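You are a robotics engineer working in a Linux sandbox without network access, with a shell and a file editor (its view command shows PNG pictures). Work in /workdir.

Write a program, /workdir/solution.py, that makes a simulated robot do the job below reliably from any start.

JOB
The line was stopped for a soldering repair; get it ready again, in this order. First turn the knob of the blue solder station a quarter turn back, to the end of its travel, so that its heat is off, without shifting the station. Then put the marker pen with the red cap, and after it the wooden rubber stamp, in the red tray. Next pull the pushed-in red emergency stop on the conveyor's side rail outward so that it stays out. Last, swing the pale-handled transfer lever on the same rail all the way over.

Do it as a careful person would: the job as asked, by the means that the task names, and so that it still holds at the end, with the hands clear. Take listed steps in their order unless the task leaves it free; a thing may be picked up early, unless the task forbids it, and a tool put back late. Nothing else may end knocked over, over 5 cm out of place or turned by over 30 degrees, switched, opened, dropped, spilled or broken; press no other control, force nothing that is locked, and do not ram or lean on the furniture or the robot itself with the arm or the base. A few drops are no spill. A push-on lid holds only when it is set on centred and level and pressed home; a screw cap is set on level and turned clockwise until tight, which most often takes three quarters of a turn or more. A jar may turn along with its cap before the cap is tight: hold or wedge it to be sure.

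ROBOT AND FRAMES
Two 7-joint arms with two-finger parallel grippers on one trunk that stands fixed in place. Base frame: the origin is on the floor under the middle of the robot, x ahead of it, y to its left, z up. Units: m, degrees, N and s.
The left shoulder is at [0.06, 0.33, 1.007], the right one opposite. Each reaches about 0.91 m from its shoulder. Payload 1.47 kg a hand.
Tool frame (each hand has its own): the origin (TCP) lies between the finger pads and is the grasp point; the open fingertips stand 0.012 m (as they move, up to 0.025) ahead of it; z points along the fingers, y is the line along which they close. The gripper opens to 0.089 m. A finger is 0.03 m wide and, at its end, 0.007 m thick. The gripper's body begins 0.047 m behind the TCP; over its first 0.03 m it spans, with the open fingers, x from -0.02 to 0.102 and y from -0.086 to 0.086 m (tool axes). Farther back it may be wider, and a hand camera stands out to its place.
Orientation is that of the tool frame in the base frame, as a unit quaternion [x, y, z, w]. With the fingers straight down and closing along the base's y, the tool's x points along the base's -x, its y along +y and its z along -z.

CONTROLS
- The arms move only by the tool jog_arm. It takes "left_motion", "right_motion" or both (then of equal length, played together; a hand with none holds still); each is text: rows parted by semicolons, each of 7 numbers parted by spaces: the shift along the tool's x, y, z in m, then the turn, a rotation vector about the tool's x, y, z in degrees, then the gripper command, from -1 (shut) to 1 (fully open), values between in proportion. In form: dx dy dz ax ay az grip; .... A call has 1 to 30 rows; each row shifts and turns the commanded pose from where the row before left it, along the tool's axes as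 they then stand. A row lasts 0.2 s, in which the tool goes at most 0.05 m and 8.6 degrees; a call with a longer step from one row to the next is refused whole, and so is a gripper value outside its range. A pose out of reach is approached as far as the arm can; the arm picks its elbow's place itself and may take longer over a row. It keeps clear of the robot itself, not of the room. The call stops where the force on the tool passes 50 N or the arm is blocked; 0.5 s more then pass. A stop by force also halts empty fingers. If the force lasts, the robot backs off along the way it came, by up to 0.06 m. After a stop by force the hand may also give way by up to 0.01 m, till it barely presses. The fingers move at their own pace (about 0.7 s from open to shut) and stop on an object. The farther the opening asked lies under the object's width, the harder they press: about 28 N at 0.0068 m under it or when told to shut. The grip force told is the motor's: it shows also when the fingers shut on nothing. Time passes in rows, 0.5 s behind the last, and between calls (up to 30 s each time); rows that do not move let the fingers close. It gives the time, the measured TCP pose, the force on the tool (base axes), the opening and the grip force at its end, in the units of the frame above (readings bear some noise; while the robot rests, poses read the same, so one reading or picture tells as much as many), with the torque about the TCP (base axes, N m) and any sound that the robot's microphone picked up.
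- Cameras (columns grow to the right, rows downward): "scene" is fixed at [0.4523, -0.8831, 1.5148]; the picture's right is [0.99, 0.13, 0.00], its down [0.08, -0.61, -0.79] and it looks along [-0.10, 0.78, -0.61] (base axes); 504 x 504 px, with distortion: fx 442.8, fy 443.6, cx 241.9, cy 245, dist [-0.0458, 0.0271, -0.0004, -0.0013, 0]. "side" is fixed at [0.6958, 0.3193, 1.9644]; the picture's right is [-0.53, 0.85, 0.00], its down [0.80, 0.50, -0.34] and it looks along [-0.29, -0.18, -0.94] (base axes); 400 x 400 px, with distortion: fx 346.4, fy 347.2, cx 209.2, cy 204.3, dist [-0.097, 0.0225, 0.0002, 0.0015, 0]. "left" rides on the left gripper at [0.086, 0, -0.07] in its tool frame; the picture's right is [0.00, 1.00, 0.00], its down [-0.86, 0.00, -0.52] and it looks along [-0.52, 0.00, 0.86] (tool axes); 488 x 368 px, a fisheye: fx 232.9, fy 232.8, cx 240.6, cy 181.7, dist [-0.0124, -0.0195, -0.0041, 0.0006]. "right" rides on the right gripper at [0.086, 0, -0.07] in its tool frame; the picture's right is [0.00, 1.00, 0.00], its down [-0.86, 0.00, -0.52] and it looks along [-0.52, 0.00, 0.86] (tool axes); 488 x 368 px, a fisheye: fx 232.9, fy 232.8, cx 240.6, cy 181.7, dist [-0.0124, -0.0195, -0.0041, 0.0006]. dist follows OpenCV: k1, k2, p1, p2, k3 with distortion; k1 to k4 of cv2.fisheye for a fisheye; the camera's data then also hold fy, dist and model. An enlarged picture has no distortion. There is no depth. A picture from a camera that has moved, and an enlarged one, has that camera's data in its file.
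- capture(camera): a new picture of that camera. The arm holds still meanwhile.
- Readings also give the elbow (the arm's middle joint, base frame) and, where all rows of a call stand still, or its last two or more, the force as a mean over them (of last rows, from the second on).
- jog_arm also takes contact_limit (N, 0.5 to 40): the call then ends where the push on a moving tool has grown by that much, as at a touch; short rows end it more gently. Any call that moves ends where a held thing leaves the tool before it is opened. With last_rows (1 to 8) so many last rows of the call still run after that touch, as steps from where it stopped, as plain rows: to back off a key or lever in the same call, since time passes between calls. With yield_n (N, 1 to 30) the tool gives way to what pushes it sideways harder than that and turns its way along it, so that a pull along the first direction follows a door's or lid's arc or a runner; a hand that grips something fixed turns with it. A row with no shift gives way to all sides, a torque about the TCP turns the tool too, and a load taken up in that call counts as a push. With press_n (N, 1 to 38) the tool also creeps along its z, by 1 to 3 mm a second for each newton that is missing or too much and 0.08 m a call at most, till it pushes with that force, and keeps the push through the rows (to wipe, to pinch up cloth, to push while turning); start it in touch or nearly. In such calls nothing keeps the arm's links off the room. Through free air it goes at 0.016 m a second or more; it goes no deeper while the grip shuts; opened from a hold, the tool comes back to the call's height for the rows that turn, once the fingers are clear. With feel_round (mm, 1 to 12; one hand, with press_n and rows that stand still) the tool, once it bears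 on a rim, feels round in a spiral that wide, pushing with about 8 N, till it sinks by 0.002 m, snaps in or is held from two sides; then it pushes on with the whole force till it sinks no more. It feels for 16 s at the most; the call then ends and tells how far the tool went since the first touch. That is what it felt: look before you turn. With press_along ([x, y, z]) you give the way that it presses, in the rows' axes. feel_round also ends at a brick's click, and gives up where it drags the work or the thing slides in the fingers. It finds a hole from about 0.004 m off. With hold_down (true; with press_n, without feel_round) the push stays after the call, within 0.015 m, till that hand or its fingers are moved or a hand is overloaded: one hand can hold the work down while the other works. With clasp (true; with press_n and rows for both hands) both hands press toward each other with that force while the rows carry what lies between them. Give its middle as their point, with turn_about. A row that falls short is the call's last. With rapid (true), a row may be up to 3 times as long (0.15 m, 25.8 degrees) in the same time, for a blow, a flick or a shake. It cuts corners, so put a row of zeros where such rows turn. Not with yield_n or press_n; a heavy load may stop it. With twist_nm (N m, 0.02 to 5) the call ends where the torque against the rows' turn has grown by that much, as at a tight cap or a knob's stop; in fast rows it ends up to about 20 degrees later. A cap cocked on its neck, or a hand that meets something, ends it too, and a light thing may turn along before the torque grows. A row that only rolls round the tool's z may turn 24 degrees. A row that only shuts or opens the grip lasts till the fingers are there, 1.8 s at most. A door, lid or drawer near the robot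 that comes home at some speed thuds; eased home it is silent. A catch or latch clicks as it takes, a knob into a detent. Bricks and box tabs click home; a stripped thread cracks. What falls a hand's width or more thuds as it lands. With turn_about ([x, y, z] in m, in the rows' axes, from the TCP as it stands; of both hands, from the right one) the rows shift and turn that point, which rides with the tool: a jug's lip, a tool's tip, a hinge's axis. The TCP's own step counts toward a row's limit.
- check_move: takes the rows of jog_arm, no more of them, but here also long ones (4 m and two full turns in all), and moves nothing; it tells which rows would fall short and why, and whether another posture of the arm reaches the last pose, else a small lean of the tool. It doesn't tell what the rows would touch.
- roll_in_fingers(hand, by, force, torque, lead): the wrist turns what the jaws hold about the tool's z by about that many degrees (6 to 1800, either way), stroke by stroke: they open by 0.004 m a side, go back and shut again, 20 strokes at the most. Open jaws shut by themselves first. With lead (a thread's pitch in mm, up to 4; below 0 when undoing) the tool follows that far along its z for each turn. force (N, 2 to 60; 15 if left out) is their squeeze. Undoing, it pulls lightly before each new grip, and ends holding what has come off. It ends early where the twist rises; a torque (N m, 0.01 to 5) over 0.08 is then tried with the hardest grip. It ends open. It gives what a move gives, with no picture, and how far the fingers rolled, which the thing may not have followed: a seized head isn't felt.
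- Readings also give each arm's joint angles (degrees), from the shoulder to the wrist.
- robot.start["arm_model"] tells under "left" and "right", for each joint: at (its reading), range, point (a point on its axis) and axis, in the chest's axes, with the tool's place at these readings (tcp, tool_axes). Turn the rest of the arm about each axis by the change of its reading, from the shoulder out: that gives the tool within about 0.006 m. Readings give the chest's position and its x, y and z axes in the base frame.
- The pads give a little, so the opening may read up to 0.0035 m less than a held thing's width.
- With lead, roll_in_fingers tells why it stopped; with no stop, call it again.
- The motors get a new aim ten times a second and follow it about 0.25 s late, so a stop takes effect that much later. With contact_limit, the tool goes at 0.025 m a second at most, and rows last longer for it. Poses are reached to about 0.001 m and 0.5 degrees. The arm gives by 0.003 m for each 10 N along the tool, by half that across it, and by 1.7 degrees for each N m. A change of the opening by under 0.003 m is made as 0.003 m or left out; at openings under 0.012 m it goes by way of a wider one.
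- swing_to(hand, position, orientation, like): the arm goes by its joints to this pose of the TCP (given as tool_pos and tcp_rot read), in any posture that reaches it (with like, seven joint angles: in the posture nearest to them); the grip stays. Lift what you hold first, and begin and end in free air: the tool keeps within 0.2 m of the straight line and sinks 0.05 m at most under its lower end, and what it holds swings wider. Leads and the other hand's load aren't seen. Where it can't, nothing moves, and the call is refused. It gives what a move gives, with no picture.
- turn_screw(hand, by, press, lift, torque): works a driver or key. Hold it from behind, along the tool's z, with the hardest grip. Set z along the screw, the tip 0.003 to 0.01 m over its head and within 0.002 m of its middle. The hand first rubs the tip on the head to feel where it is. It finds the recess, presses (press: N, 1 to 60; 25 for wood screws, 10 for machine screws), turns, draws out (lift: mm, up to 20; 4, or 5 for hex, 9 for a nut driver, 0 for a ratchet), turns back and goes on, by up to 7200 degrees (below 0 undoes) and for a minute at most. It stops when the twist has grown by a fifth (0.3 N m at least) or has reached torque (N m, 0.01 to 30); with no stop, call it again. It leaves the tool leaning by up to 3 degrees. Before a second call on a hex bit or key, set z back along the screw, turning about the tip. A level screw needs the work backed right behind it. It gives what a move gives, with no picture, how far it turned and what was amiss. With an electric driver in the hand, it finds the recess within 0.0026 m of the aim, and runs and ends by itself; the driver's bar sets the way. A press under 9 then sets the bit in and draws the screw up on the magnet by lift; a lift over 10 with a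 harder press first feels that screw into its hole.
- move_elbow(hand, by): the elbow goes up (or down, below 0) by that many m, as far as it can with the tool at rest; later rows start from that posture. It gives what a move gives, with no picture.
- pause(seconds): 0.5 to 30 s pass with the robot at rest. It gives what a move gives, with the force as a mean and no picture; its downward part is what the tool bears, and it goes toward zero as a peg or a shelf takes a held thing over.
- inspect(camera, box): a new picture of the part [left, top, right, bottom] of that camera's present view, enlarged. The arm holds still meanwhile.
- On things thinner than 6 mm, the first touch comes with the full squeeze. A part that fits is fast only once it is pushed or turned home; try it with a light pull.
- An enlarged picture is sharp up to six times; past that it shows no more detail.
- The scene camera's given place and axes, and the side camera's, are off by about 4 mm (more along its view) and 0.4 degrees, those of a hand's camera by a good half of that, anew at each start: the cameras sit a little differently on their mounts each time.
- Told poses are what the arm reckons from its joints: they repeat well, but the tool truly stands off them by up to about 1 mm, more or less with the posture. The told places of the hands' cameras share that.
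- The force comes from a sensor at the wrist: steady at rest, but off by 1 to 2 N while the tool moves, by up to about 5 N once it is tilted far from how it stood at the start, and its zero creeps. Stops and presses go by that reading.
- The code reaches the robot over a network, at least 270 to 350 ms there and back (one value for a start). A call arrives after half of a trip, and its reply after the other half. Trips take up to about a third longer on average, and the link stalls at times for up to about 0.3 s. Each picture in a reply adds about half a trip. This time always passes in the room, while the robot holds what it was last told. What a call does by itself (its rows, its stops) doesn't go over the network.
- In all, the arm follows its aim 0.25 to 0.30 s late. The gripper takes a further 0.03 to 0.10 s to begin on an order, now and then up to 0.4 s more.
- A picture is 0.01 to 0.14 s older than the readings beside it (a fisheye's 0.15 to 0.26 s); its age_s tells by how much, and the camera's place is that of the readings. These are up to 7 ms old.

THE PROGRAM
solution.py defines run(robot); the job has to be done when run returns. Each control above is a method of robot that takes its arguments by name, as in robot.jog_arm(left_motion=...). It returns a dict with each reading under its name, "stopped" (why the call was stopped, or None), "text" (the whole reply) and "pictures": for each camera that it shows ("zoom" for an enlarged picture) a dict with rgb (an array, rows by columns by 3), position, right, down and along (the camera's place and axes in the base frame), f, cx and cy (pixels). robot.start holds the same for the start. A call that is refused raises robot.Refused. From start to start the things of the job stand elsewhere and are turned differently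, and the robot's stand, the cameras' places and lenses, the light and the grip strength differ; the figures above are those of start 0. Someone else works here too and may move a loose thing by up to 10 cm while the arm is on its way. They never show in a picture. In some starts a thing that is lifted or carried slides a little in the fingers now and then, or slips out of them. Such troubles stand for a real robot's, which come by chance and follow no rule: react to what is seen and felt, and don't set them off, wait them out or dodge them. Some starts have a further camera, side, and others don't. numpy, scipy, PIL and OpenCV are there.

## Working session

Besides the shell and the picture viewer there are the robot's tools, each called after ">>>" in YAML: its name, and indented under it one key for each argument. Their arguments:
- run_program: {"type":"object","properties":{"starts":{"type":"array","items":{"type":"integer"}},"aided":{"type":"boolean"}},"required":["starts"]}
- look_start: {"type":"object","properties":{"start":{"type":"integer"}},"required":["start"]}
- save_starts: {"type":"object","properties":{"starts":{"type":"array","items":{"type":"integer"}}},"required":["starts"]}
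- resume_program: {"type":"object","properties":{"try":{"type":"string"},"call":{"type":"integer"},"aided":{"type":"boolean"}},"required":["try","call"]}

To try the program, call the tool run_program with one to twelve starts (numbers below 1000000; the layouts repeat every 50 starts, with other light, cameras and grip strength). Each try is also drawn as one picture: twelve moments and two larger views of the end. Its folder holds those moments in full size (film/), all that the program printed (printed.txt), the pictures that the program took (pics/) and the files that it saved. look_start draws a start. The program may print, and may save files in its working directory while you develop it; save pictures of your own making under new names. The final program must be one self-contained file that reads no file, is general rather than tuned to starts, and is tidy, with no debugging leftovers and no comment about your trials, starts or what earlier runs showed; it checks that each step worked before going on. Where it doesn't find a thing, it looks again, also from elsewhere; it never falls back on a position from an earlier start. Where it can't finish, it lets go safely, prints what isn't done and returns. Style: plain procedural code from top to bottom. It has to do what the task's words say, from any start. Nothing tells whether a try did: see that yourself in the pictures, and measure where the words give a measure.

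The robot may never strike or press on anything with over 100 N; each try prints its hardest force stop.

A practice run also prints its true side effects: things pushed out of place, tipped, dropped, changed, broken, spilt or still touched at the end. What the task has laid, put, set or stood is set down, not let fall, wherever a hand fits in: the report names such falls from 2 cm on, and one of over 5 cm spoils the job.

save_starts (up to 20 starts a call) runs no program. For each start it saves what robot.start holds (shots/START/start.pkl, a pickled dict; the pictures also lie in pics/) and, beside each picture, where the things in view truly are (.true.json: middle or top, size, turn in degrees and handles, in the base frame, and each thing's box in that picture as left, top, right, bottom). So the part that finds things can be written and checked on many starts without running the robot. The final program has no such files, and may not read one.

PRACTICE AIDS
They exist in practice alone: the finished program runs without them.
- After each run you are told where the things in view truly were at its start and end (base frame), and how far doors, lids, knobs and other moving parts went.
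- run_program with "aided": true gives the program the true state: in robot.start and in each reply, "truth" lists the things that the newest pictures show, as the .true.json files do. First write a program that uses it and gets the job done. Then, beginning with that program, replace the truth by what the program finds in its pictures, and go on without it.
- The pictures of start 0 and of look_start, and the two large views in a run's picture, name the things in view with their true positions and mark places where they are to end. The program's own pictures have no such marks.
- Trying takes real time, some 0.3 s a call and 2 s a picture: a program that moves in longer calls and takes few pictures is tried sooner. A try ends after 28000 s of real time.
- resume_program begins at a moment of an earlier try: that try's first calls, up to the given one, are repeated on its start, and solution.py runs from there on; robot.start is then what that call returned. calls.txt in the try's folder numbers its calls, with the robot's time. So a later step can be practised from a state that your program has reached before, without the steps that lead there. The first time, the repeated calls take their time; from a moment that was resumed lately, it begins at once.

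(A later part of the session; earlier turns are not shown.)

```bash
cd /workdir && cat src/f_tasks.py
```

```text
# ---------------------------------------------------------------- the heat knob

def knob_hand(foot, roll, back=0.0):
    """Tool pose that holds the knob from above, rolled clockwise about the knob's axis."""
    rolled = (foot[0], foot[1] @ turn(X, roll))
    return backed(chain(rolled, (np.array([-0.025, 0, 0.0143]), facing(180, -15))), back)


def knob_view(rig, foot, roll):
    reach(rig, "left", knob_hand(foot, roll, 0.05))
    return look(rig, "left", enlarged=True)


def study_knob(rig):
    """The knob's foot and its angle from off, measured in two close views."""
    for _ in range(4):
        foot = raised(rig.things["solder station"], KNOB_HEIGHT)
        swing(rig, "left", knob_hand(foot, 0, 0.17), KNOB_POSTURE)
        find(rig, "left", "solder station")
        foot = raised(rig.things["solder station"], KNOB_HEIGHT)
        if length(knob_hand(foot, 0, 0.17)[0] - rig.aim["left"][0]) > 0.03:
            continue
        pictures = [knob_view(rig, foot, roll) for roll in (-22, 22)]
        foot = fit_knob(pictures, foot)
        angles = [pointer_angle(picture, foot) for picture in pictures] if foot else [None]
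        if None not in angles and abs(angles[0] - angles[1]) < 8:
            return foot, np.mean(angles)
    raise RuntimeError("the knob can't be made out")


def turn_knob(rig, foot, amount):
    """Turns the knob anticlockwise in strokes, and ends with the fingers open round it."""
    strokes = int(np.ceil(amount / 48))
    half = amount / strokes / 2
    stroke = [knob_hand(foot, half * (1 - 2 * share)) for share in eased(2 * half / 6)]
    rig.opening["left"] = KNOB_WIDTH + 0.011
    reach(rig, "left", knob_hand(foot, half, 0.04))
    ready = go(rig, "left", knob_hand(foot, half), 0.006, contact_limit=4)
    for number in range(strokes):
        if not ready or (number and not follow(rig, "left", [*stroke[-2::-1], knob_hand(foot, half)])):
            return
        set_fingers(rig, "left", KNOB_WIDTH - 0.0055)
        ready = holds(rig, "left", KNOB_WIDTH) and follow(rig, "left", stroke)
        set_fingers(rig, "left", KNOB_WIDTH + 0.01)


def switch_heat_off(rig):
    find(rig, "left", "solder station")
    for _ in range(3):
        foot, angle = study_knob(rig)
        set_bench(rig, foot[0][2] - KNOB_HEIGHT)
        if abs(angle) > KNOB_OFF:
            turn_knob(rig, foot, angle % 360 + 3)
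            reach(rig, "left", backed(rig.aim["left"], 0.05))
            picture = look(rig, "left", enlarged=True)
            foot = fit_knob([picture], foot)
            angle = pointer_angle(picture, foot) if foot else None
        rig.opening["left"] = OPEN
        if angle is not None and abs(angle) <= KNOB_OFF:
            return
    raise RuntimeError("the knob doesn't go to its end")


# ---------------------------------------------------------------- the marker and the stamp

def make_room(rig, name):
    """Slides the tray, once and not far, away from a thing that lies too close to it for the fingers."""
    options = [] if rig.nudged else nudges(rig, name)
    require(options, f"the hand has no way to bring the {name} into the tray")
    _, first, last = min(options, key=lambda option: option[0])
    rig.opening["left"] = 0
    if travel(rig, raised(first, 0.03)) and go(rig, "left", first, 0.006, contact_limit=4):
        rig.nudged = True
        go(rig, "left", last, 0.005, contact_limit=10)
        go(rig, "left", (rig.aim["left"][0] + 0.2 * (first[0] - last[0]), last[1]))


def close_in(rig, tool):
    """Brings the open fingers round a thing, by touch where they come near the surface; tells whether they are."""
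    fingers, surface = finger_points(rig.opening["left"]), surface_under(rig, tool[0])
    by_touch = outward(tool, fingers)[:, 2].min() < surface + 0.007
    start, goal = backed(tool, 0.04), raised(tool, -0.008 if by_touch else 0)
    way_in = glide(rig.aim["left"], start, 0.008) + glide(start, tool, 0.006)
    if by_touch:
        way_in += glide(tool, goal, 0.002)
    touched = not follow(rig, "left", way_in, contact_limit=4)
    if rig.aim["left"][0][2] > tool[0][2] + 0.007:
        return False
    if by_touch:
        set_bench(rig, rig.bench + outward(rig.aim["left"], fingers)[:, 2].min() - surface)
    return not (touched or by_touch) or go(rig, "left", raised(rig.aim["left"], 0.0035))


def pick(rig, name):
    """Closes the left hand on a thing, looking again from over it and from close by; tells whether it holds it."""
    way = way_to_take(rig, name)
    if way:
        rig.opening["left"] = way[1]
        travel(rig, backed(chain(rig.things[name], way[0]), 0.13))
        find(rig, "left", name)
        way = way_to_take(rig, name)
    if not way:
        make_room(rig, name)
        return False
    grip, rig.opening["left"] = way
    if not travel(rig, backed(chain(rig.things[name], grip), 0.05)):
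        return False
    pose = confirm([look(rig, "left")], name, rig.things[name])
    if pose is None:
        return False
    rig.things[name] = pose
    if close_in(rig, chain(pose, grip)):
        set_fingers(rig, "left", 0)
        if holds(rig, "left", HANDLES[name][0]):
            rig.load = SimpleNamespace(name=name, grip=relative(rig.things[name], rig.aim["left"]))
    return rig.load is not None


def lower(rig, tool):
    """Lowers the load till it rests; tells whether that is about where the tool pose has it."""
    if go(rig, "left", raised(tool, 0.008), 0.006, contact_limit=3):
        fingers = outward(tool, finger_points(HANDLES[rig.load.name][0] + 0.013))
        room = fingers[:, 2].min() - surface_under(rig, tool[0])
        go(rig, "left", raised(tool, -min(0.006, room)), 0.002, contact_limit=3)
    return rig.aim["left"][0][2] - tool[0][2] < 0.012


def let_go(rig, name):
    """Opens the left hand and draws it back to where it sees what it held."""
    if rig.load:
        rig.things[name] = chain(rig.aim["left"], relative(rig.load.grip, (np.zeros(3), LEVEL)))
    rig.load = None
    if rig.opening["left"] < HANDLES[name][0]:
        set_fingers(rig, "left", HANDLES[name][0] + 0.013)
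    withdraw(rig, "left", 0.15)


def put_back(rig):
    """Sets the load down where it was taken from."""
    tool = chain(rig.things[rig.load.name], rig.load.grip)
    if travel(rig, raised(tool, 0.04)):
        lower(rig, tool)


def deliver(rig, name):
    """Carries the load to the tray and lowers it onto the floor there, unless it slips out on the way.
    If it can't be set down there as it is held, it is put back."""
    width = HANDLES[name][0]
    for attempt in range(3):
        choice = plan(rig, name, [(0, rig.load.grip)])
        if not choice:
            break
        tool = choice[1]
        arrived = travel(rig, raised(tool, TRAY_RIM + 0.016))
        if not holds(rig, "left", width):
            return
        tray = confirm([look(rig, "left")], "tray", rig.things["tray"], least_share=0.3) if arrived else None
        if tray:
            tool, rig.things["tray"] = chain(tray, relative(rig.things["tray"], tool)), tray
        if arrived and (tray or attempt) and (lower(rig, tool) or not holds(rig, "left", width)):
            return
        withdraw(rig, "left", 0.17)
        find(rig, "left", "tray")
    put_back(rig)


def lies_in_tray(rig, name):
    return in_tray(rig, outward(rig.things[name], KINDS[name].points)).all()


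def put_in_tray(rig, name):
    for _ in range(10):
        if pick(rig, name):
            deliver(rig, name)
        let_go(rig, name)
        find(rig, "left", name)
        if lies_in_tray(rig, name):
            return
    raise RuntimeError(f"the {name} doesn't stay in the hand or in the tray")


def put_marker_in_tray(rig):
    swing(rig, "left", vantage(rig, "left", 0))
    survey(rig, "left", look(rig, "left"))
    for name in ON_BENCH:
        if name not in rig.things:
            find(rig, "left", name)
    put_in_tray(rig, "marker")


def put_stamp_in_tray(rig):
    put_in_tray(rig, "stamp")
    swing(rig, "left", vantage(rig, "left", 2))


# ---------------------------------------------------------------- the emergency stop and the lever

def rail_of(rig):
    """Direction of the rail from the stop toward the bench."""
    along = rig.things["emergency stop"][1][:, 0]
    return along * np.sign(along[1])


def measure(rig, name, standoff, vantages):
    """Fixes a control's place by a far view and one from its standoff, where the hand stays; gives that view."""
    rig.opening["right"] = OPEN
    for number in vantages:
        swing(rig, "right", vantage(rig, "right", number))
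        far = find(rig, "right", name)
        if go(rig, "right", standoff(rig)):
            near = look(rig, "right")
            pose = confirm([far, near], name, rig.things[name], (0.003, 0.003, 0.004, 2))
            if pose:
                rig.things[name] = pose
                return near
        del rig.things[name]
    raise RuntimeError(f"the {name} can't be made out")


def stop_hand(rig, depth):
    """Tool pose, leaning away from the lever, with the fingertips that deep under the top of the stop's cap."""
    rotation = facing(bearing(-rail_of(rig)), -25)
    lowest = (finger_points(STOP_WIDTH) @ rotation[2]).min()
    return rig.things["emergency stop"][0] - (depth + lowest) * Z, rotation


def stop_standoff(rig):
    return backed(stop_hand(rig, 0.015), 0.06)


def stop_height(rig, picture):
    pose = confirm([picture], "emergency stop", rig.things["emergency stop"], (0, 0, 0.004, 0))
    require(pose, "the emergency stop can't be made out")
    return pose[0][2]


def pull_stop(rig):
    pushed_in, out = stop_height(rig, measure(rig, "emergency stop", stop_standoff, (0, 2, 3))), 0.0
    standoff, rig.opening["right"] = rig.aim["right"], STOP_WIDTH + 0.021
    for depth in (0.015, 0.012, 0.018, 0.009):
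        tool = stop_hand(rig, depth - out)
        reach(rig, "right", backed(tool, 0.04))
        if go(rig, "right", tool, 0.006, contact_limit=4):
            set_fingers(rig, "right", 0)
            if holds(rig, "right", STOP_WIDTH):
                go(rig, "right", raised(rig.aim["right"], STOP_TRAVEL + 0.003 - out), 0.003, contact_limit=15)
            set_fingers(rig, "right", STOP_WIDTH + 0.021)
        reach(rig, "right", standoff)
        out = stop_height(rig, look(rig, "right")) - pushed_in
        if out > STOP_TRAVEL - 0.003:
            return
    raise RuntimeError("the stop doesn't stay out")


def lever_at(rig, angle):
    """Pose of the lever when it is swung by an angle along the rail, away from the stop."""
    return rig.things["lever"][0], turn(np.cross(Z, rail_of(rig)), angle)


def lever_hand(rig, angle, lean=LEVER_THROW / 2):
    """Tool pose that holds the end of the lever, which swivels between the fingers."""
    return outward(lever_at(rig, angle), LEVER_GRIP * Z), facing(bearing(-rail_of(rig)), lean)


def lever_arc(rig, first, last, step):
    return [lever_hand(rig, first + share * (last - first)) for share in eased(abs(last - first) / step)]


def lever_standoff(rig):
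    return backed(lever_hand(rig, 0, 0), 0.09)


def lever_angle(rig, picture):
    """How far over the picture shows the lever."""
    views = views_of([picture], "lever", lever_at(rig, LEVER_THROW / 2))
    angle = max(range(-4, LEVER_THROW + 8), key=lambda angle: gain(views, LEVER, lever_at(rig, angle)))
    require(likeness(views, LEVER[:2], lever_at(rig, angle)) > LIKE_ENOUGH, "the lever can't be made out")
    return angle


def swing_lever(rig):
    measure(rig, "lever", lever_standoff, (1, 0, 3))
    rig.opening["right"], angle = LEVER_WIDTH + 0.03, 0
    for _ in range(3):
        reach(rig, "right", backed(lever_hand(rig, angle), 0.045))
        if go(rig, "right", lever_hand(rig, angle), 0.006, contact_limit=4):
            set_fingers(rig, "right", 0)
            if holds(rig, "right", LEVER_WIDTH):
                near = max(angle, LEVER_THROW - 5)
                if follow(rig, "right", lever_arc(rig, angle, near, 4)):
                    follow(rig, "right", lever_arc(rig, near, LEVER_THROW + 4, 1), contact_limit=7)
            set_fingers(rig, "right", LEVER_WIDTH + 0.03)
        withdraw(rig, "right", 0.17)
        angle = lever_angle(rig, look(rig, "right"))
        if angle > LEVER_THROW - 5:
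            withdraw(rig, "right", 0.22)
            return
        reach(rig, "right", backed(lever_hand(rig, angle), 0.09))
    raise RuntimeError("the lever doesn't stay over")


# ---------------------------------------------------------------- the job

def set_up(robot):
    """Reads the start: the hands and their cameras."""
    rig = SimpleNamespace(robot=robot, readings=dict(robot.start), aim={}, opening={}, cameras={}, things={},
                          bench=BENCH_GUESS, load=None, nudged=False)
    for hand in SHOULDERS:
        rig.aim[hand], rig.opening[hand] = pose_of(rig, hand), OPEN
        picture = robot.start["pictures"].get(hand) or robot.capture(camera=hand)["pictures"][hand]
        rig.cameras[hand] = calibrate(picture, rig.aim[hand])
    return rig


def stand_down(rig):
    """Sets down what is held, opens the hands and draws them clear."""
    if rig.load:
        put_back(rig)
    for hand in SHOULDERS:
        set_fingers(rig, hand, min(OPEN, rig.readings[hand + "_gripper_width"] + 0.015))
        withdraw(rig, hand, 0.2)


def run(robot):
    steps = [("turn the heat off", switch_heat_off), ("put the marker in the tray", put_marker_in_tray),
             ("put the stamp in the tray", put_stamp_in_tray), ("pull the emergency stop out", pull_stop),
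             ("swing the lever over", swing_lever)]
    rig = set_up(robot)
    try:
        swing(rig, "right", vantage(rig, "right", 2))
        while steps:
            steps[0][1](rig)
            print("Done:", steps.pop(0)[0])
    except (RuntimeError, robot.Refused) as trouble:
        print(f"Stopped: {trouble}. Not done:", "; ".join(title for title, _ in steps))
        try:
            stand_down(rig)
        except (RuntimeError, robot.Refused) as hindrance:
            print(f"The hands could not be drawn clear: {hindrance}")
```

```bash
cd /workdir && cat stress_tail.py debug_tail.py mk.sh sl.py dev.py p2.py lg.sh; ls runs; ls runs/011_start3
```

```text
# ======== development only: own drops, to practise the recovery ========
_follow = follow
_DROPS = {"marker": 3, "stamp": 5}
_RNG = [None]


def follow(rig, hand, poses, **limits):
    if rig.load and not limits and len(poses) > 9 and _DROPS[rig.load.name] > 0 and _who().startswith("travel<deliver"):
        _DROPS[rig.load.name] -= 1
        tray = rig.things["tray"]
        near = [i for i, p in enumerate(poses) if np.all(np.abs(inward(tray, p[0])[:2]) < TRAY_INSIDE + 0.0)]
        last = near[0] if near else len(poses) - 2
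        k = int(_RNG[0].integers(max(3, last // 2), max(5, last + 1)))
        poses = poses[:min(k + 3, 30)]
        rows = []
        for i, (first, second) in enumerate(zip([rig.aim[hand], *poses], poses)):
            shift, rotation = relative(first, second)
            grip = -1 if i < k else 2 * (HANDLES[rig.load.name][0] + 0.013) / OPEN - 1
            rows.append(" ".join(f"{value:.6f}" for value in (*shift, *turn_between(LEVEL, rotation), grip)))
        print("   INJECTED DROP at row", k)
        settle(rig, hand, rig.robot.jog_arm(left_motion=";".join(rows)), poses[-1])
        if holds(rig, "left", HANDLES[rig.load.name][0]):
            set_fingers(rig, "left", HANDLES[rig.load.name][0] + 0.013)
        return False
    return _follow(rig, hand, poses, **limits)


def run(robot):
    robot = _Spy(robot)
    _RNG[0] = np.random.default_rng(int(abs(robot.start["left_tool_pos"][0] * 1e4 + robot.start["pictures"]["left"]["rgb"].mean() * 1e3)))
    rig = set_up(robot)
    try:
        swing(rig, "right", vantage(rig, "right", 2))
        put_marker_in_tray(rig)
        print("Done: marker")
        put_stamp_in_tray(rig)
        print("Done: stamp")
    except (RuntimeError, robot.Refused) as trouble:
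        print(f"Stopped: {trouble}.")
        stand_down(rig)


# ======== development logging only ========
import sys as _sys
np.set_printoptions(precision=4, suppress=True, linewidth=200)
_N = [0]
_LOG = open("log.txt", "w", buffering=1)
_print = print


def print(*a):
    _print(*a, file=_LOG)
    if a and str(a[0]).startswith(("Stopped", "The hands", "!!")):
        _print(*a)


_TRUTH = {}
_NAMES = {"marker": "marker pen", "stamp": "rubber stamp", "tray": "red reject tray", "solder station": "solder station heat knob",
          "emergency stop": "emergency stop", "lever": "transfer lever"}


def _who():
    f, names = _sys._getframe(2), []
    while f and f.f_code.co_name != "run" and len(names) < 6:
        if f.f_code.co_name not in ("follow", "go", "<listcomp>", "wrapped", "<genexpr>"):
            names.append(f.f_code.co_name)
        f = f.f_back
    return "<".join(names[:3])


def _truth(reply):
    for t in reply.get("truth", []):
        _TRUTH[t["name"]] = t


def _state():
    out = []
    for n, t in _TRUTH.items():
        key = (t.get("centre", t.get("top")), t.get("yaw"), t.get("tilt"), t.get("now"))
        if _TRUTH_OLD.get(n) != key:
            _TRUTH_OLD[n] = key
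            out.append("%s=%s" % (n.split()[-1], [k for k in key if k is not None]))
    return (" TRUTH " + " ".join(out)) if out else ""


_TRUTH_OLD = {}


class _Spy:
    def __init__(self, robot):
        self._robot, self.start, self.Refused = robot, robot.start, robot.Refused
        _truth(robot.start)
        print(_state())

    def __getattr__(self, name):
        def call(**kw):
            _N[0] += 1
            try:
                r = getattr(self._robot, name)(**kw)
            except self.Refused as e:
                print(_N[0], name, "REFUSED", e, _who())
                raise
            _truth(r)
            h = kw.get("hand") or ("left" if "left_motion" in kw else "right" if "right_motion" in kw else None)
            if h and h + "_tool_pos" in r:
                rows = len(kw.get(h + "_motion", "").split(";"))
                print("%3d t%5.1f %s %s r%d %s p%s F%s w%.4f J%s%s%s%s" % (
                    _N[0], r["time_s"], h[0], name[:5], rows, _who(), r[h + "_tool_pos"], r[h + "_ft_force"], r[h + "_gripper_width"],
                    [round(a) for a in r[h + "_joint angles"]], " STOPPED " + str(r["stopped"]) if r["stopped"] else "",
                    "".join(" " + l for l in r["text"].split("\n") if l.startswith("heard")), _state()))
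            else:
                print("%3d %s %s%s" % (_N[0], name, _who(), _state()))
            return r
        return call


def _err(name, pose):
    t = _TRUTH.get(_NAMES[name])
    if pose is None:
        return "None"
    s = "%s yaw %.1f%s" % (pose[0], bearing(pose[1][:, 0]), "" if pose[1][2, 2] > 0.8 else " LYING")
    if t:
        s += " err %s" % ((pose[0] - np.array(t.get("pivot", t.get("centre", t.get("top")))))[:2] * 1000).round(1)
    return s


def _wrap(name, show):
    inner = globals()[name]

    def wrapped(*a, **k):
        r = inner(*a, **k)
        text = show(a, r)
        if text:
            print("      ", name, text)
        return r
    globals()[name] = wrapped


_wrap("spot", lambda a, r: "%s %s%s" % (a[1], _err(a[1], r), "" if r is None else " like %.2f" % likeness(views_of([a[0]], a[1], r), KINDS[a[1]].parts, r)))
_wrap("confirm", lambda a, r: "%s %s%s" % (a[1], _err(a[1], r), " like %.2f" % likeness(views_of(a[0], a[1], r or a[2]), KINDS[a[1]].parts, r or a[2], 0.3)))
_wrap("fit_knob", lambda a, r: _err("solder station", r))
_wrap("pointer_angle", lambda a, r: str(r))
_wrap("lever_angle", lambda a, r: str(r))
_wrap("settle", lambda a, r: "" if r else "NOT ARRIVED by %s %s" % ((a[0].aim[a[1]][0] - a[3][0]) * 1000, turn_between(a[3][1], a[0].aim[a[1]][1]).round(1)))
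_wrap("plan", lambda a, r: "None" if r is None else "tilt %.0f twist %.0f at %s in tray %s" % (
    np.degrees(np.arccos(-r[1][1][2, 2])), wound("left", r[1])[1], r[1][0], inward(a[0].things["tray"], r[1][0])))


def _inhand(a, r):
    rig = a[0]
    if not rig.load or _NAMES[rig.load.name] not in _TRUTH:
        return ""
    t = _TRUTH[_NAMES[rig.load.name]]
    tool = pose_of(rig, "left")
    pose = chain(tool, relative(rig.load.grip, (np.zeros(3), LEVEL)))
    centre = outward(pose, 0.038 * Z * (rig.load.name == "stamp"))
    return "IN HAND off by (tool axes) %s yaw %.0f vs %s tilt %s" % (
        ((np.array(t["centre"]) - centre) @ tool[1] * 1000).round(1), bearing(pose[1][:, 0]), t.get("yaw"), t.get("tilt"))


_wrap("look", _inhand)
_wrap("nudges", lambda a, r: "NUDGES %d" % len(r))
_run = run


def run(robot):
    _run(_Spy(robot))
#!/bin/sh
cd /workdir
cat src/*.py > solution.py
[ "$1" = final ] || cat debug_tail.py >> solution.py
[ "$1" = stress ] && cat stress_tail.py >> solution.py
python -c "import ast;ast.parse(open('solution.py').read())" && wc -l solution.py
# short log of a stress try
import re,sys
for run in sys.argv[1:]:
    print('==',run); out=[]
    for l in open(f'runs/{run}/log.txt'):
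        l=l.rstrip()
        if re.search(r'INJECTED|NUDGES|Done|Stopped|plan None',l): out.append(l.strip())
        elif re.match(r'\s*\d+ t',l):
            m=re.match(r'\s*(\d+) t\s*[\d.]+ [lr] (\w+) r\d+ (\S+) p(\[.*?\]) F(\[.*?\]) w(\S+)',l)
            t=re.findall(r'(pen|stamp|tray)=(\[\[.*?\].*?\])',l); t=[a+'='+b for a,b in t if not(a=='tray' and '0.769' in b)]
            stop='STOP'+('(force)' if 'passed its' in l else '(slip)' if 'left the' in l else '') if 'STOPPED' in l else ''
            if (t or stop) and re.match('travel|close_in|make_room|set_f|lower|wrapped|reach',m[3]) and (stop not in('STOP',) or t or 'close_in' not in m[3] and 'lower' not in m[3]): out.append(f'{m[1]} {m[3].split("<put")[0]} p{m[4]} w{m[6]} {stop} '+' '.join(t))
        elif re.search(r'spot (stamp|marker)',l): out.append('     '+l.strip())
    print('\n'.join(out))
import glob,sys
src=''.join(open(f).read() for f in sorted(glob.glob('/workdir/src/[a-f]_*.py')))
exec(compile(src,'src','exec'))
import geo,pickle,time
from mont import mont
np.set_printoptions(precision=4,suppress=True,linewidth=170)
def showview(view,parts,pose,pic,scale=2,txt=''):
    o=(np.arange(view.size)-(view.size-1)/2)*view.step
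    c,r=project(pic,view.centre+o[:,None,None]*X+o[None,:,None]*Y)
    im=cv2.remap(pic['rgb'],c.astype(np.float32),r.astype(np.float32),cv2.INTER_LINEAR)[:,:,::-1].copy()
    ev=cv2.cvtColor(((view.evidence[[p for p in parts if len(p)==2][-1][0]]+1)*127).astype(np.uint8),cv2.COLOR_GRAY2BGR)
    out=[]
    for a in (im,ev):
        a=cv2.resize(a,None,fx=scale,fy=scale,interpolation=cv2.INTER_NEAREST)
        if pose is not None:
            l=cv2.resize(paint(view,parts,pose),None,fx=scale,fy=scale,interpolation=cv2.INTER_NEAREST)
            for k in range(1,len(parts)+1):
                cs,_=cv2.findContours((l==k).astype(np.uint8),cv2.RETR_LIST,cv2.CHAIN_APPROX_NONE); cv2.drawContours(a,cs,-1,(0,255,0),1)
        out.append(a)
    out=np.hstack(out); cv2.putText(out,txt,(3,12),0,0.42,(0,255,255),1)
    return out
def tool(s,h): return np.array(s[h+'_tool_pos']),Rotation.from_quat(s[h+'_tcp_rot']).as_matrix()
_c={}
def cal(i,h):
    if (i,h) not in _c: s=geo.start(i); _c[i,h]=calibrate(s['pictures'][h],tool(s,h))
    return _c[i,h]
def startpic(i,h):
    s=geo.start(i); return prepare(s['pictures'][h],tool(s,h),cal(i,h),OPEN)
def toolof(pic):
    A=np.array([pic['right'],pic['down'],pic['along']]); B=np.array([[0,1,0],[-0.855,0,-0.518],[-0.518,0,0.855]])
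    return (None,A.T@B)
def runcal(run,h):
    if (run,h) not in _c:
        p=geo.loadpic(glob.glob(f'runs/{run}/pics/000_{h}.png')[0]); R=toolof(p)[1]
        _c[run,h]=calibrate(p,(p['position']-R@CAM,R))
    return _c[run,h]
def _cam():
    s=geo.start(1);p,R=tool(s,'left'); return R.T@(s['pictures']['left']['position']-p)
CAM=_cam()
import re,os
def runinfo(run):
    """picture number -> (call number, opening at that time, log line)"""
    d=f'runs/{run}'
    ns=sorted({int(os.path.basename(f)[:3]) for f in glob.glob(d+'/pics/*.png')})[1:]
    w={'l':OPEN,'r':OPEN}; out={0:(0,dict(w))}
    for l in open(d+'/log.txt' if os.path.exists(d+'/log.txt') else d+'/printed.txt'):
        m=re.match(r'\s*(\d+) t\s*[\d.]+ ([lr]) .* w(0\.\d+) ',l)
        if m: w[m[2]]=float(m[3])
        m=re.match(r'\s*(\d+) (capture|inspect) ',l)
        if m and ns: out[ns.pop(0)]=(int(m[1]),dict(w))
    return out
def runpic(run,n,h):
    p=geo.loadpic(glob.glob(f'runs/{run}/pics/{n:03d}_{h if n==0 else "*"}.png')[0]); R=toolof(p)[1]
    return prepare(p,(p['position']-R@CAM,R),runcal(run,h),runinfo(run).get(n,(0,{'l':OPEN,'r':OPEN}))[1][h[0]])
def callpic(run,call,h):
    return runpic(run,[n for n,v in runinfo(run).items() if v[0]==call][0],h)
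def truepose(T,name):
    if name=='solder station': return np.array(T['solder station heat knob']['pivot'])-0.028*Z,np.eye(3)
    if name=='tray': t=T['red reject tray']; return np.array([*t.get('top',t.get('centre'))[:2],0.765]),turn(Z,t['yaw'])
    if name=='marker': t=T['marker pen']; return np.array(t['centre']),turn(Z,t['yaw'])
    if name=='stamp': t=T['rubber stamp']; return np.array([*t['centre'][:2],0.765]),turn(Z,t['yaw'])
    if name=='emergency stop': return np.array(T[name]['centre'])+0.011*Z,turn(Z,90)
    if name=='lever': return np.array(T['transfer lever']['pivot']),np.eye(3)
# planner check for dropped things
from dev import *
import sys,collections
rng=np.random.default_rng(int(sys.argv[1])); N=int(sys.argv[2]); which=sys.argv[3:] or list(HANDLES)
def overlap(rig,name,pose):
    pts=outward(pose,KINDS[name].points)
    if clearance(rig,pts,name)<0.001: return True
    return in_tray(rig,pts).any()
tally=collections.Counter(); bad=[]; tt=[]
for i in range(20):
    T=geo.truth(i); rig=SimpleNamespace(bench=0.765,things={n:truepose(T,n) for n in ON_BENCH},load=None,opening={'left':0.03})
    rig.aim={'left':vantage(rig,'left',0)}
    for name in HANDLES:
        home=rig.things[name]; grip,tool=plan(rig,name,grips(rig,name,HANDLES[name][0]+0.024))[:2]
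        for k in range(N if name in which else 0):
            while True:
                p=home[0]+rng.uniform(0,1)*(tool[0]-home[0])+turn(Z,rng.uniform(0,360))@X*rng.uniform(0,0.13)
                rest,lift=KINDS[name].rests[rng.integers(len(KINDS[name].rests))]
                pose=(np.array([*p[:2],0.765+lift]),turn(Z,rng.uniform(0,360))@rest)
                if p[0]>rig.things['solder station'][0][0]-0.09 and p[1]>-0.07 and not overlap(rig,name,pose): break
            rig.things[name]=pose; t=time.time()
            w=way_to_take(rig,name); r=w and plan(rig,name,[(0,w[0])]); g=grips(rig,name,HANDLES[name][0]+0.012); n=not r and nudges(rig,name); tt.append(time.time()-t)
            gap=clearance(rig,outward(pose,KINDS[name].points),name); rad=length((pose[0]-SHOULDERS['left'])[:2])
            res='ok' if r and w[1]>HANDLES[name][0]+0.02 else 'narrow' if r else 'nudge' if n else 'nogrip' if not g else 'noberth'
            if r:
                new=chain(r[1],relative(r[0],(np.zeros(3),LEVEL))); fall=outward(new,KINDS[name].points)[:,2].min()-0.769
                if fall>0.015: res='ok fall'
            tally[name,res]+=1
            if not r and not n: bad.append((i,name,res,dict(rig.things))); print(i,name,res,'gap %.3f r %.2f tray r %.2f up'%(gap,rad,length((rig.things['tray'][0]-SHOULDERS['left'])[:2])),pose[1][2].round(1),'axis vs arm %.0f'%wrap(bearing(pose[1]@HANDLES[name][1])-bearing(pose[0]-SHOULDERS['left'])))
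        rig.things[name]=chain(tool,relative(grip,(np.zeros(3),LEVEL)))
print(sorted(tally.items()),'time mean %.2f max %.2f'%(np.mean(tt),np.max(tt))); pickle.dump(bad,open('bad.pkl','wb'))
#!/bin/sh
# lg.sh run from to
sed -n "/$2/,/$3/p" runs/$1/log.txt | grep -v "solder station None\| capture \|settle NOT" | sed 's/<put_in_tray//; s/<put_[a-z]*_in_tray//; s/jog_a //; s/ STOPPED stopped in row/ STOP/; s/(left hand): //; s/(right hand): //; s/the force on the tool changed by as much.*as far[a-z ,;]*/touch /; s/the commanded pose is now the measured one//' | if [ "$4" = j ]; then cat; else sed 's/ J\[[^]]*\]//'; fi | cut -c1-240
002_start0
003_start0
004_start6
005_start0
006_start0
006_start4
007_start0
007_start4
007_start6
008_start1
008_start2
008_start3
008_start5
008_start7
008_start8
009_start10
009_start11
009_start12
009_start13
009_start14
009_start15
009_start16
009_start17
009_start18
009_start19
009_start5
009_start9
010_start10
010_start11
010_start12
010_start19
010_start5
010_start50
010_start51
010_start52
010_start53
010_start54
010_start56
010_start57
011_start0
011_start1
011_start2
011_start3
011_start4
011_start6
011_start7
011_start8
calls.txt
film
film.png
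log.txt
pics
printed.txt
solution.py
```

```bash
cd /workdir && python sl.py 011_start3 011_start6 011_start7 | cut -c1-200
```

```text
== 011_start3
     spot marker [0.4547 0.2728 0.774 ] yaw -157.0 err [-0.3 -0.2] like 0.92
     spot stamp [0.5097 0.1141 0.765 ] yaw -43.5 err [-1.3  0.1] like 0.82
     spot marker None
9 travel<pick p[0.4546, 0.273, 0.9212] w0.0413  tray=[[0.716, 0.492, 0.79], -19.0, 0]
     spot marker [0.4537 0.2717 0.774 ] yaw -157.0 err [-1.3 -1.3] like 0.94
15 set_fingers<pick p[0.4526, 0.272, 0.7926] w0.0168  pen=[[0.455, 0.274, 0.774], -157.0, 0]
INJECTED DROP at row 12
16 travel<deliver p[0.5699, 0.367, 0.9486] w0.0295  pen=[[0.522, 0.312, 0.775], -163.0, 72]
     spot marker None
     spot marker None
     spot marker None
     spot marker [0.5225 0.3117 0.774 ] yaw -162.0 err [ 0.5 -0.3] like 0.82
24 travel<pick p[0.5223, 0.3119, 0.9215] w0.0415  tray=[[0.716, 0.492, 0.79], -19.0, 0]
     spot marker [0.5198 0.3124 0.774 ] yaw -163.5 err [-2.2  0.4] like 0.90
30 set_fingers<pick p[0.5193, 0.3121, 0.7917] w0.0168  pen=[[0.522, 0.313, 0.775], -163.0, 75]
INJECTED DROP at row 9
31 travel<deliver p[0.5695, 0.3566, 0.9481] w0.0305  pen=[[0.534, 0.325, 0.775], -166.0, 54]
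     spot marker [0.5325 0.3259 0.7739] yaw -165.5 err [-1.5  0.9] like 0.91
     spot marker [0.5324 0.3254 0.7739] yaw -165.5 err [-1.6  0.4] like 0.90
40 set_fingers<pick p[0.5323, 0.3252, 0.7918] w0.0168  pen=[[0.534, 0.326, 0.775], -167.0, 56]
INJECTED DROP at row 9
41 travel<deliver p[0.5863, 0.373, 0.9484] w0.0295  pen=[[0.569, 0.356, 0.776], -168.0, 54]
42 set_fingers<let_go p[0.5862, 0.373, 0.9485] w0.0295  pen=[[0.569, 0.357, 0.775], -168.0, 54]
     spot marker [0.5677 0.3565 0.7743] yaw -168.0 err [-1.3 -0.5] like 0.90
     spot marker [0.5684 0.357  0.7743] yaw -168.0 err [-0.6 -0. ] like 0.92
     spot stamp [0.5098 0.1126 0.7653] yaw 127.0 err [-1.2 -1.4] like 0.87
50 set_fingers<pick p[0.5564, 0.3547, 0.7966] w0.0168  pen=[[0.569, 0.358, 0.775], -168.0, 57]
51 travel<deliver p[0.7074, 0.5062, 0.8662] w0.0168  pen=[[0.72, 0.507, 0.845], -179.0, 57]
53 lower<deliver p[0.7098, 0.5033, 0.8089] w0.0168  pen=[[0.723, 0.504, 0.788], -179.0, 57]
54 lower<deliver p[0.7104, 0.5036, 0.8004] w0.0168 STOP pen=[[0.723, 0.504, 0.779], -179.0, 57]
55 set_fingers<let_go p[0.7104, 0.5035, 0.8004] w0.0295  pen=[[0.723, 0.505, 0.779], -179.0, 54]
     spot marker [0.722  0.5054 0.7781] yaw -179.5 err [-1.   0.4] like 0.98
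Done: marker
     spot stamp [0.5115 0.1136 0.7651] yaw 137.0 err [ 0.5 -0.4] like 0.93
60 travel<pick p[0.5045, 0.1206, 0.879] w0.0547  tray=[[0.716, 0.492, 0.79], -19.0, 0]
INJECTED DROP at row 12
64 travel<deliver p[0.6721, 0.3423, 0.8996] w0.0437  stamp=[[0.602, 0.179, 0.781], -180.0, 90]
     spot stamp [0.6013 0.2194 0.7806] yaw -178.5 LYING err [-0.7 40.4] like 0.87
     spot marker None
     spot stamp [0.6024 0.2203 0.7806] yaw -180.0 LYING err [ 0.4 41.3] like 0.86
74 set_fingers<pick p[0.6029, 0.1639, 0.7902] w0.0317  stamp=[[0.602, 0.18, 0.781], -179.0, 90]
INJECTED DROP at row 25
75 travel<deliver p[0.7399, 0.4359, 0.9047] w0.0439  stamp=[[0.704, 0.385, 0.781], 36.0, 90]
     spot marker None
     spot stamp None
     spot stamp [0.7276 0.3541 0.7807] yaw 37.0 LYING err [ 23.6 -30.9] like 0.90
plan None
plan None
plan None
plan None
nudges NUDGES 2
83 make_room<pick p[0.7397, 0.5746, 0.8266] w0.0000  pen=[[0.725, 0.546, 0.779], 166.0, 54] tray=[[0.715, 0.536, 0.79], -34.0, 0]
85 set_fingers<let_go p[0.7363, 0.5655, 0.8264] w0.0439  pen=[[0.723, 0.553, 0.779], 163.0, 54] tray=[[0.713, 0.544, 0.79], -38.0, 0]
     spot marker [0.7218 0.5533 0.7782] yaw 163.0 err [-1.2  0.3] like 0.94
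     spot stamp [0.7284 0.3524 0.7807] yaw 37.0 LYING err [ 24.4 -32.6] like 0.84
plan None
     spot stamp [0.7274 0.3505 0.7807] yaw 35.5 LYING err [ 23.4 -34.5] like 0.82
plan None
INJECTED DROP at row 18
95 travel<deliver p[0.7153, 0.4457, 0.8931] w0.0439  stamp=[[0.664, 0.316, 0.781], -109.0, 90]
     spot stamp [0.7009 0.306  0.7802] yaw -105.5 LYING err [ 36.9 -10. ] like 0.90
     spot stamp [0.6991 0.3056 0.7802] yaw -108.5 LYING err [ 35.1 -10.4] like 0.92
INJECTED DROP at row 6
106 travel<deliver p[0.676, 0.4218, 0.8791] w0.0439  stamp=[[0.661, 0.342, 0.781], -109.0, 90]
     spot stamp [0.697  0.3309 0.7807] yaw -109.0 LYING err [ 36.  -11.1] like 0.94
plan None
plan None
Stopped: the hand has no way to bring the stamp into the tray.
== 011_start6
     spot marker [0.4002 0.2641 0.774 ] yaw 179.0 err [2.2 1.1] like 0.92
     spot stamp [ 0.7013 -0.0194  0.765 ] yaw -55.0 err [4.3 1.6] like 0.93
     spot marker None
     spot stamp None
     spot marker [0.3988 0.2639 0.774 ] yaw 179.0 err [0.8 0.9] like 0.92
     spot stamp None
17 close_in<pick p[0.3911, 0.2638, 0.7927] w0.0405 STOP tray=[[0.805, 0.14, 0.79], -162.0, 0]
19 set_fingers<pick p[0.3907, 0.264, 0.796] w0.0167  pen=[[0.398, 0.265, 0.774], 179.0, 0]
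INJECTED DROP at row 8
20 travel<deliver p[0.4934, 0.2307, 0.8912] w0.0296  pen=[[0.437, 0.253, 0.774], 177.0, 0]
     spot marker [0.437  0.2538 0.7742] yaw 176.0 err [-0.   0.8] like 0.92
     spot marker [0.4376 0.2533 0.7742] yaw 176.0 err [0.6 0.3] like 0.94
     spot stamp None
26 travel<pick p[0.3926, 0.2565, 0.8428] w0.0409  tray=[[0.805, 0.14, 0.79], -162.0, 0]
30 set_fingers<pick p[0.4087, 0.2555, 0.7959] w0.0199  pen=[[0.437, 0.253, 0.774], 176.0, 0]
INJECTED DROP at row 9
31 travel<deliver p[0.548, 0.2093, 0.892] w0.0300  pen=[[0.502, 0.232, 0.775], -179.0, 36]
     spot marker [0.5025 0.234  0.7742] yaw 180.0 err [0.5 2. ] like 0.89
     spot marker [0.503  0.2331 0.7742] yaw -179.0 err [1.  1.1] like 0.86
     spot stamp [ 0.6951 -0.0109  0.7652] yaw -48.0 err [-1.9 10.1] like 0.84
41 set_fingers<pick p[0.4951, 0.2333, 0.7963] w0.0167  pen=[[0.502, 0.234, 0.775], -179.0, 35]
INJECTED DROP at row 9
42 travel<deliver p[0.6407, 0.1855, 0.8923] w0.0296  pen=[[0.566, 0.213, 0.775], 175.0, 36]
     spot marker [0.5672 0.215  0.7741] yaw 175.0 err [1.2 2. ] like 0.87
     spot marker [0.5675 0.2147 0.7741] yaw 174.5 err [1.5 1.7] like 0.83
52 set_fingers<pick p[0.5593, 0.2149, 0.7954] w0.0167  pen=[[0.567, 0.215, 0.775], 174.0, 40]
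53 travel<deliver p[0.7841, 0.1402, 0.8652] w0.0167  pen=[[0.791, 0.138, 0.845], 159.0, 41]
55 lower<deliver p[0.7856, 0.1413, 0.8072] w0.0167  pen=[[0.793, 0.139, 0.787], 159.0, 40]
56 lower<deliver p[0.786, 0.1414, 0.7992] w0.0167  pen=[[0.793, 0.139, 0.779], 158.0, 40]
57 set_fingers<let_go p[0.7859, 0.1414, 0.7972] w0.0296  pen=[[0.794, 0.14, 0.779], 158.0, 36]
     spot marker [0.7943 0.1408 0.778 ] yaw 159.0 err [0.3 0.8] like 0.90
Done: marker
     spot stamp [ 0.6995 -0.0189  0.765 ] yaw -56.0 err [2.5 2.1] like 0.93
65 set_fingers<pick p[0.6968, -0.0171, 0.8276] w0.0315  stamp=[[0.699, -0.019, 0.804], -54.0, 1]
INJECTED DROP at row 7
66 travel<deliver p[0.7839, 0.09, 0.8978] w0.0441  stamp=[[0.736, -0.066, 0.795], 135.0, 80]
     spot marker [0.8328 0.1268 0.778 ] yaw -20.0 err [ 38.8 -13.2] like 0.85
     spot stamp [ 0.7322 -0.0604  0.765 ] yaw -114.5 err [-3.8  5.6] like 0.63
     spot stamp [ 0.7655 -0.0375  0.7805] yaw -43.0 LYING err [29.5 28.5] like 0.82
plan None
plan None
plan None
plan None
plan None
plan None
plan None
plan None
nudges NUDGES 0
Stopped: the hand has no way to bring the stamp into the tray.
== 011_start7
     spot marker [0.4146 0.1585 0.774 ] yaw 3.5 err [-1.4  4.5] like 0.87
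     spot stamp [0.4301 0.001  0.765 ] yaw 1.5 err [0.1 2. ] like 0.92
     spot marker None
     spot marker [0.4149 0.1574 0.774 ] yaw 3.5 err [-1.1  3.4] like 0.90
19 set_fingers<pick p[0.4163, 0.1569, 0.7924] w0.0168  pen=[[0.416, 0.156, 0.774], 4.0, 2]
INJECTED DROP at row 10
20 travel<deliver p[0.6001, 0.1105, 0.8892] w0.0296  pen=[[0.56, 0.133, 0.802], -37.0, 46]
     spot marker None
     spot marker [0.5633 0.1327 0.7786] yaw -35.0 err [ 3.3 -0.3] like 0.99
     spot marker [0.5498 0.1434 0.7786] yaw -40.5 err [-10.2  10.4] like 0.88
plan None
31 close_in<pick p[0.5793, 0.1275, 0.7966] w0.0284 STOP pen=[[0.562, 0.133, 0.802], -35.0, 38]
33 set_fingers<pick p[0.579, 0.1276, 0.7999] w0.0177  pen=[[0.565, 0.137, 0.802], -35.0, 46]
INJECTED DROP at row 3
34 travel<deliver p[0.5805, 0.1262, 0.8926] w0.0304  pen=[[0.571, 0.134, 0.801], -32.0, 72]
     spot marker [0.5421 0.1659 0.7786] yaw -21.0 err [-28.9  31.9] like 0.82
     spot marker [0.5634 0.1368 0.7786] yaw -32.0 err [-7.6  2.8] like 0.87
42 close_in<pick p[0.5932, 0.1236, 0.7931] w0.0412 STOP pen=[[0.572, 0.134, 0.801], -32.0, 72] tray=[[0.618, 0.112, 0.79], -62.0, 0]
44 set_fingers<pick p[0.5931, 0.1237, 0.7961] w0.0177  pen=[[0.574, 0.137, 0.802], -35.0, 66]
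INJECTED DROP at row 4
45 travel<deliver p[0.6278, 0.0906, 0.8892] w0.0304  pen=[[0.579, 0.12, 0.777], -40.0, 36]
     spot marker [0.5779 0.1247 0.7783] yaw -41.0 err [-1.1  4.7] like 0.87
Done: marker
     spot marker None
     spot stamp [ 0.4314 -0.0002  0.7653] yaw -12.5 err [1.4 0.8] like 0.83
54 set_fingers<pick p[0.4299, 0.0008, 0.8294] w0.0313  stamp=[[0.431, -0.001, 0.804], -8.0, 0]
INJECTED DROP at row 14
55 travel<deliver p[0.528, 0.0757, 0.899] w0.0444  stamp=[[0.553, 0.016, 0.781], 56.0, 90]
     spot stamp [0.522  0.0419 0.7808] yaw 52.0 LYING err [-31.   25.9] like 0.88
plan None
plan None
plan None
plan None
nudges NUDGES 11
61 make_room<pick p[0.6893, 0.1529, 0.8226] w0.0000  pen=[[0.605, 0.136, 0.777], -41.0, 36] tray=[[0.645, 0.128, 0.79], -62.0, 0]
63 set_fingers<let_go p[0.6812, 0.1489, 0.8224] w0.0441  pen=[[0.618, 0.15, 0.779], -40.0, 36] tray=[[0.651, 0.135, 0.79], -61.0, 0]
     spot marker [0.6163 0.1549 0.7783] yaw -40.0 err [-1.7  4.9] like 0.92
     spot stamp [0.5228 0.0437 0.7808] yaw 53.0 LYING err [-30.2  27.7] like 0.94
     spot stamp [0.521  0.0402 0.7808] yaw 56.0 LYING err [-32.   24.2] like 0.96
72 set_fingers<pick p[0.5699, 0.0073, 0.7905] w0.0316  stamp=[[0.554, 0.018, 0.781], 57.0, 90]
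INJECTED DROP at row 7
73 travel<deliver p[0.5918, 0.0594, 0.8852] w0.0441  stamp=[[0.553, -0.003, 0.781], 62.0, 90]
     spot stamp [0.5193 0.0182 0.781 ] yaw 61.0 LYING err [-33.7  21.2] like 0.93
     spot stamp [0.5195 0.0177 0.781 ] yaw 61.0 LYING err [-33.5  20.7] like 0.93
83 set_fingers<pick p[0.5707, -0.0112, 0.7907] w0.0316  stamp=[[0.553, -0.002, 0.781], 63.0, 90]
INJECTED DROP at row 10
84 travel<deliver p[0.6117, 0.0974, 0.894] w0.0441  stamp=[[0.597, -0.014, 0.788], -24.0, 107]
     spot marker None
     spot stamp [ 0.5628 -0.0006  0.7954] yaw -20.5 LYING err [-34.2  13.4] like 0.91
plan None
plan None
Stopped: the hand has no way to bring the stamp into the tray.
```

View /workdir/runs/011_start3/film.png

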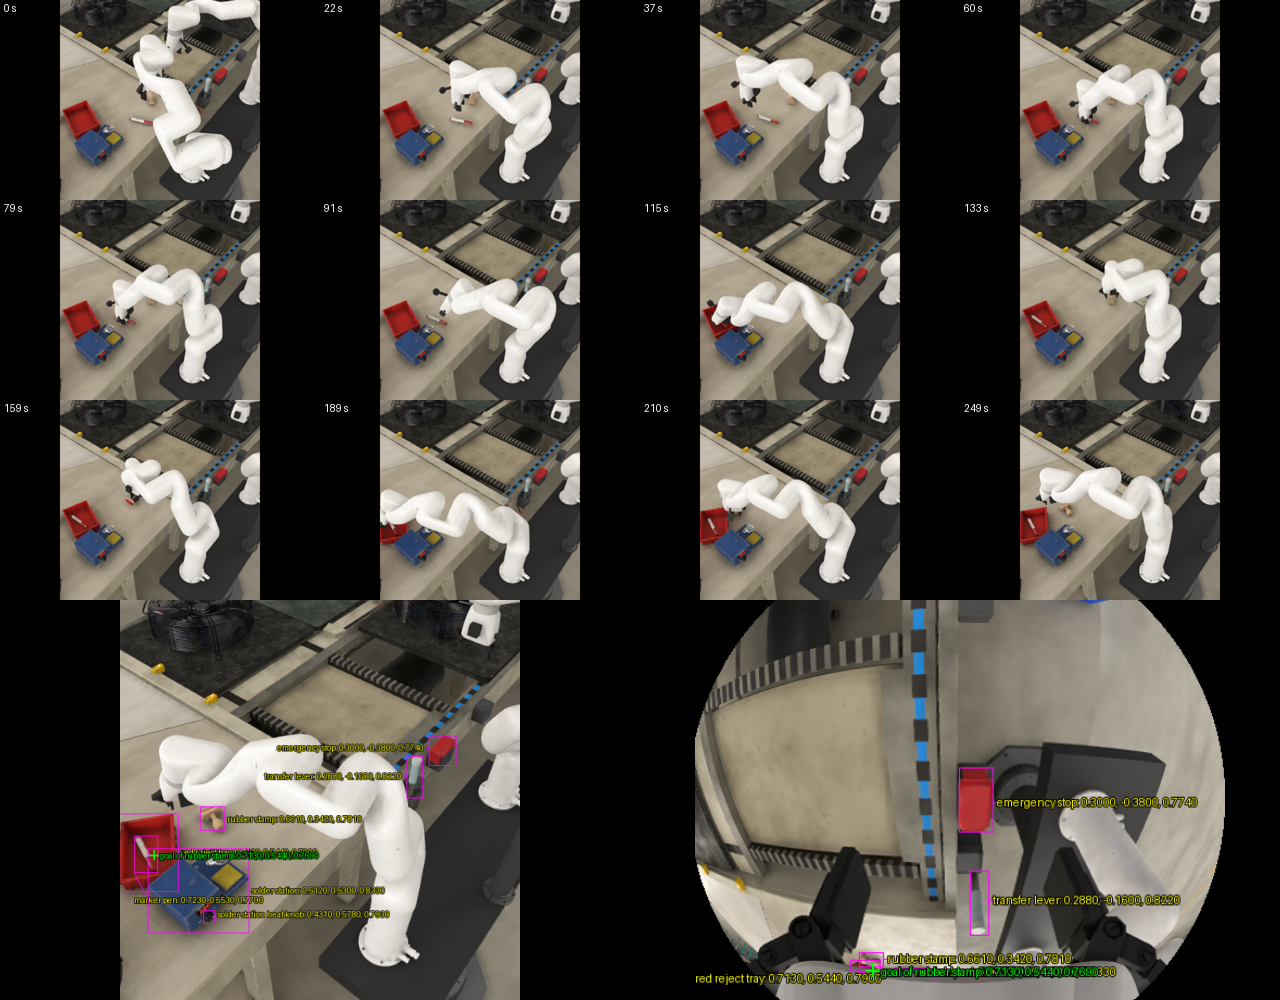

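```bash
cd /workdir && cp -r src src_bak2 && time python p2.py 1 6 stamp 2>&1 | tail -40
```

```text
12 stamp nogrip gap 0.005 r 0.86 tray r 0.77 up [-1.   0.  -0.2] axis vs arm 16
16 stamp nogrip gap 0.005 r 0.82 tray r 0.78 up [0. 1. 0.] axis vs arm 32
[(('stamp', 'narrow'), 2), (('stamp', 'nogrip'), 2), (('stamp', 'nudge'), 8), (('stamp', 'ok'), 108)] time mean 0.27 max 1.16
real	0m38.838s
user	0m38.758s
sys	0m0.095s
```

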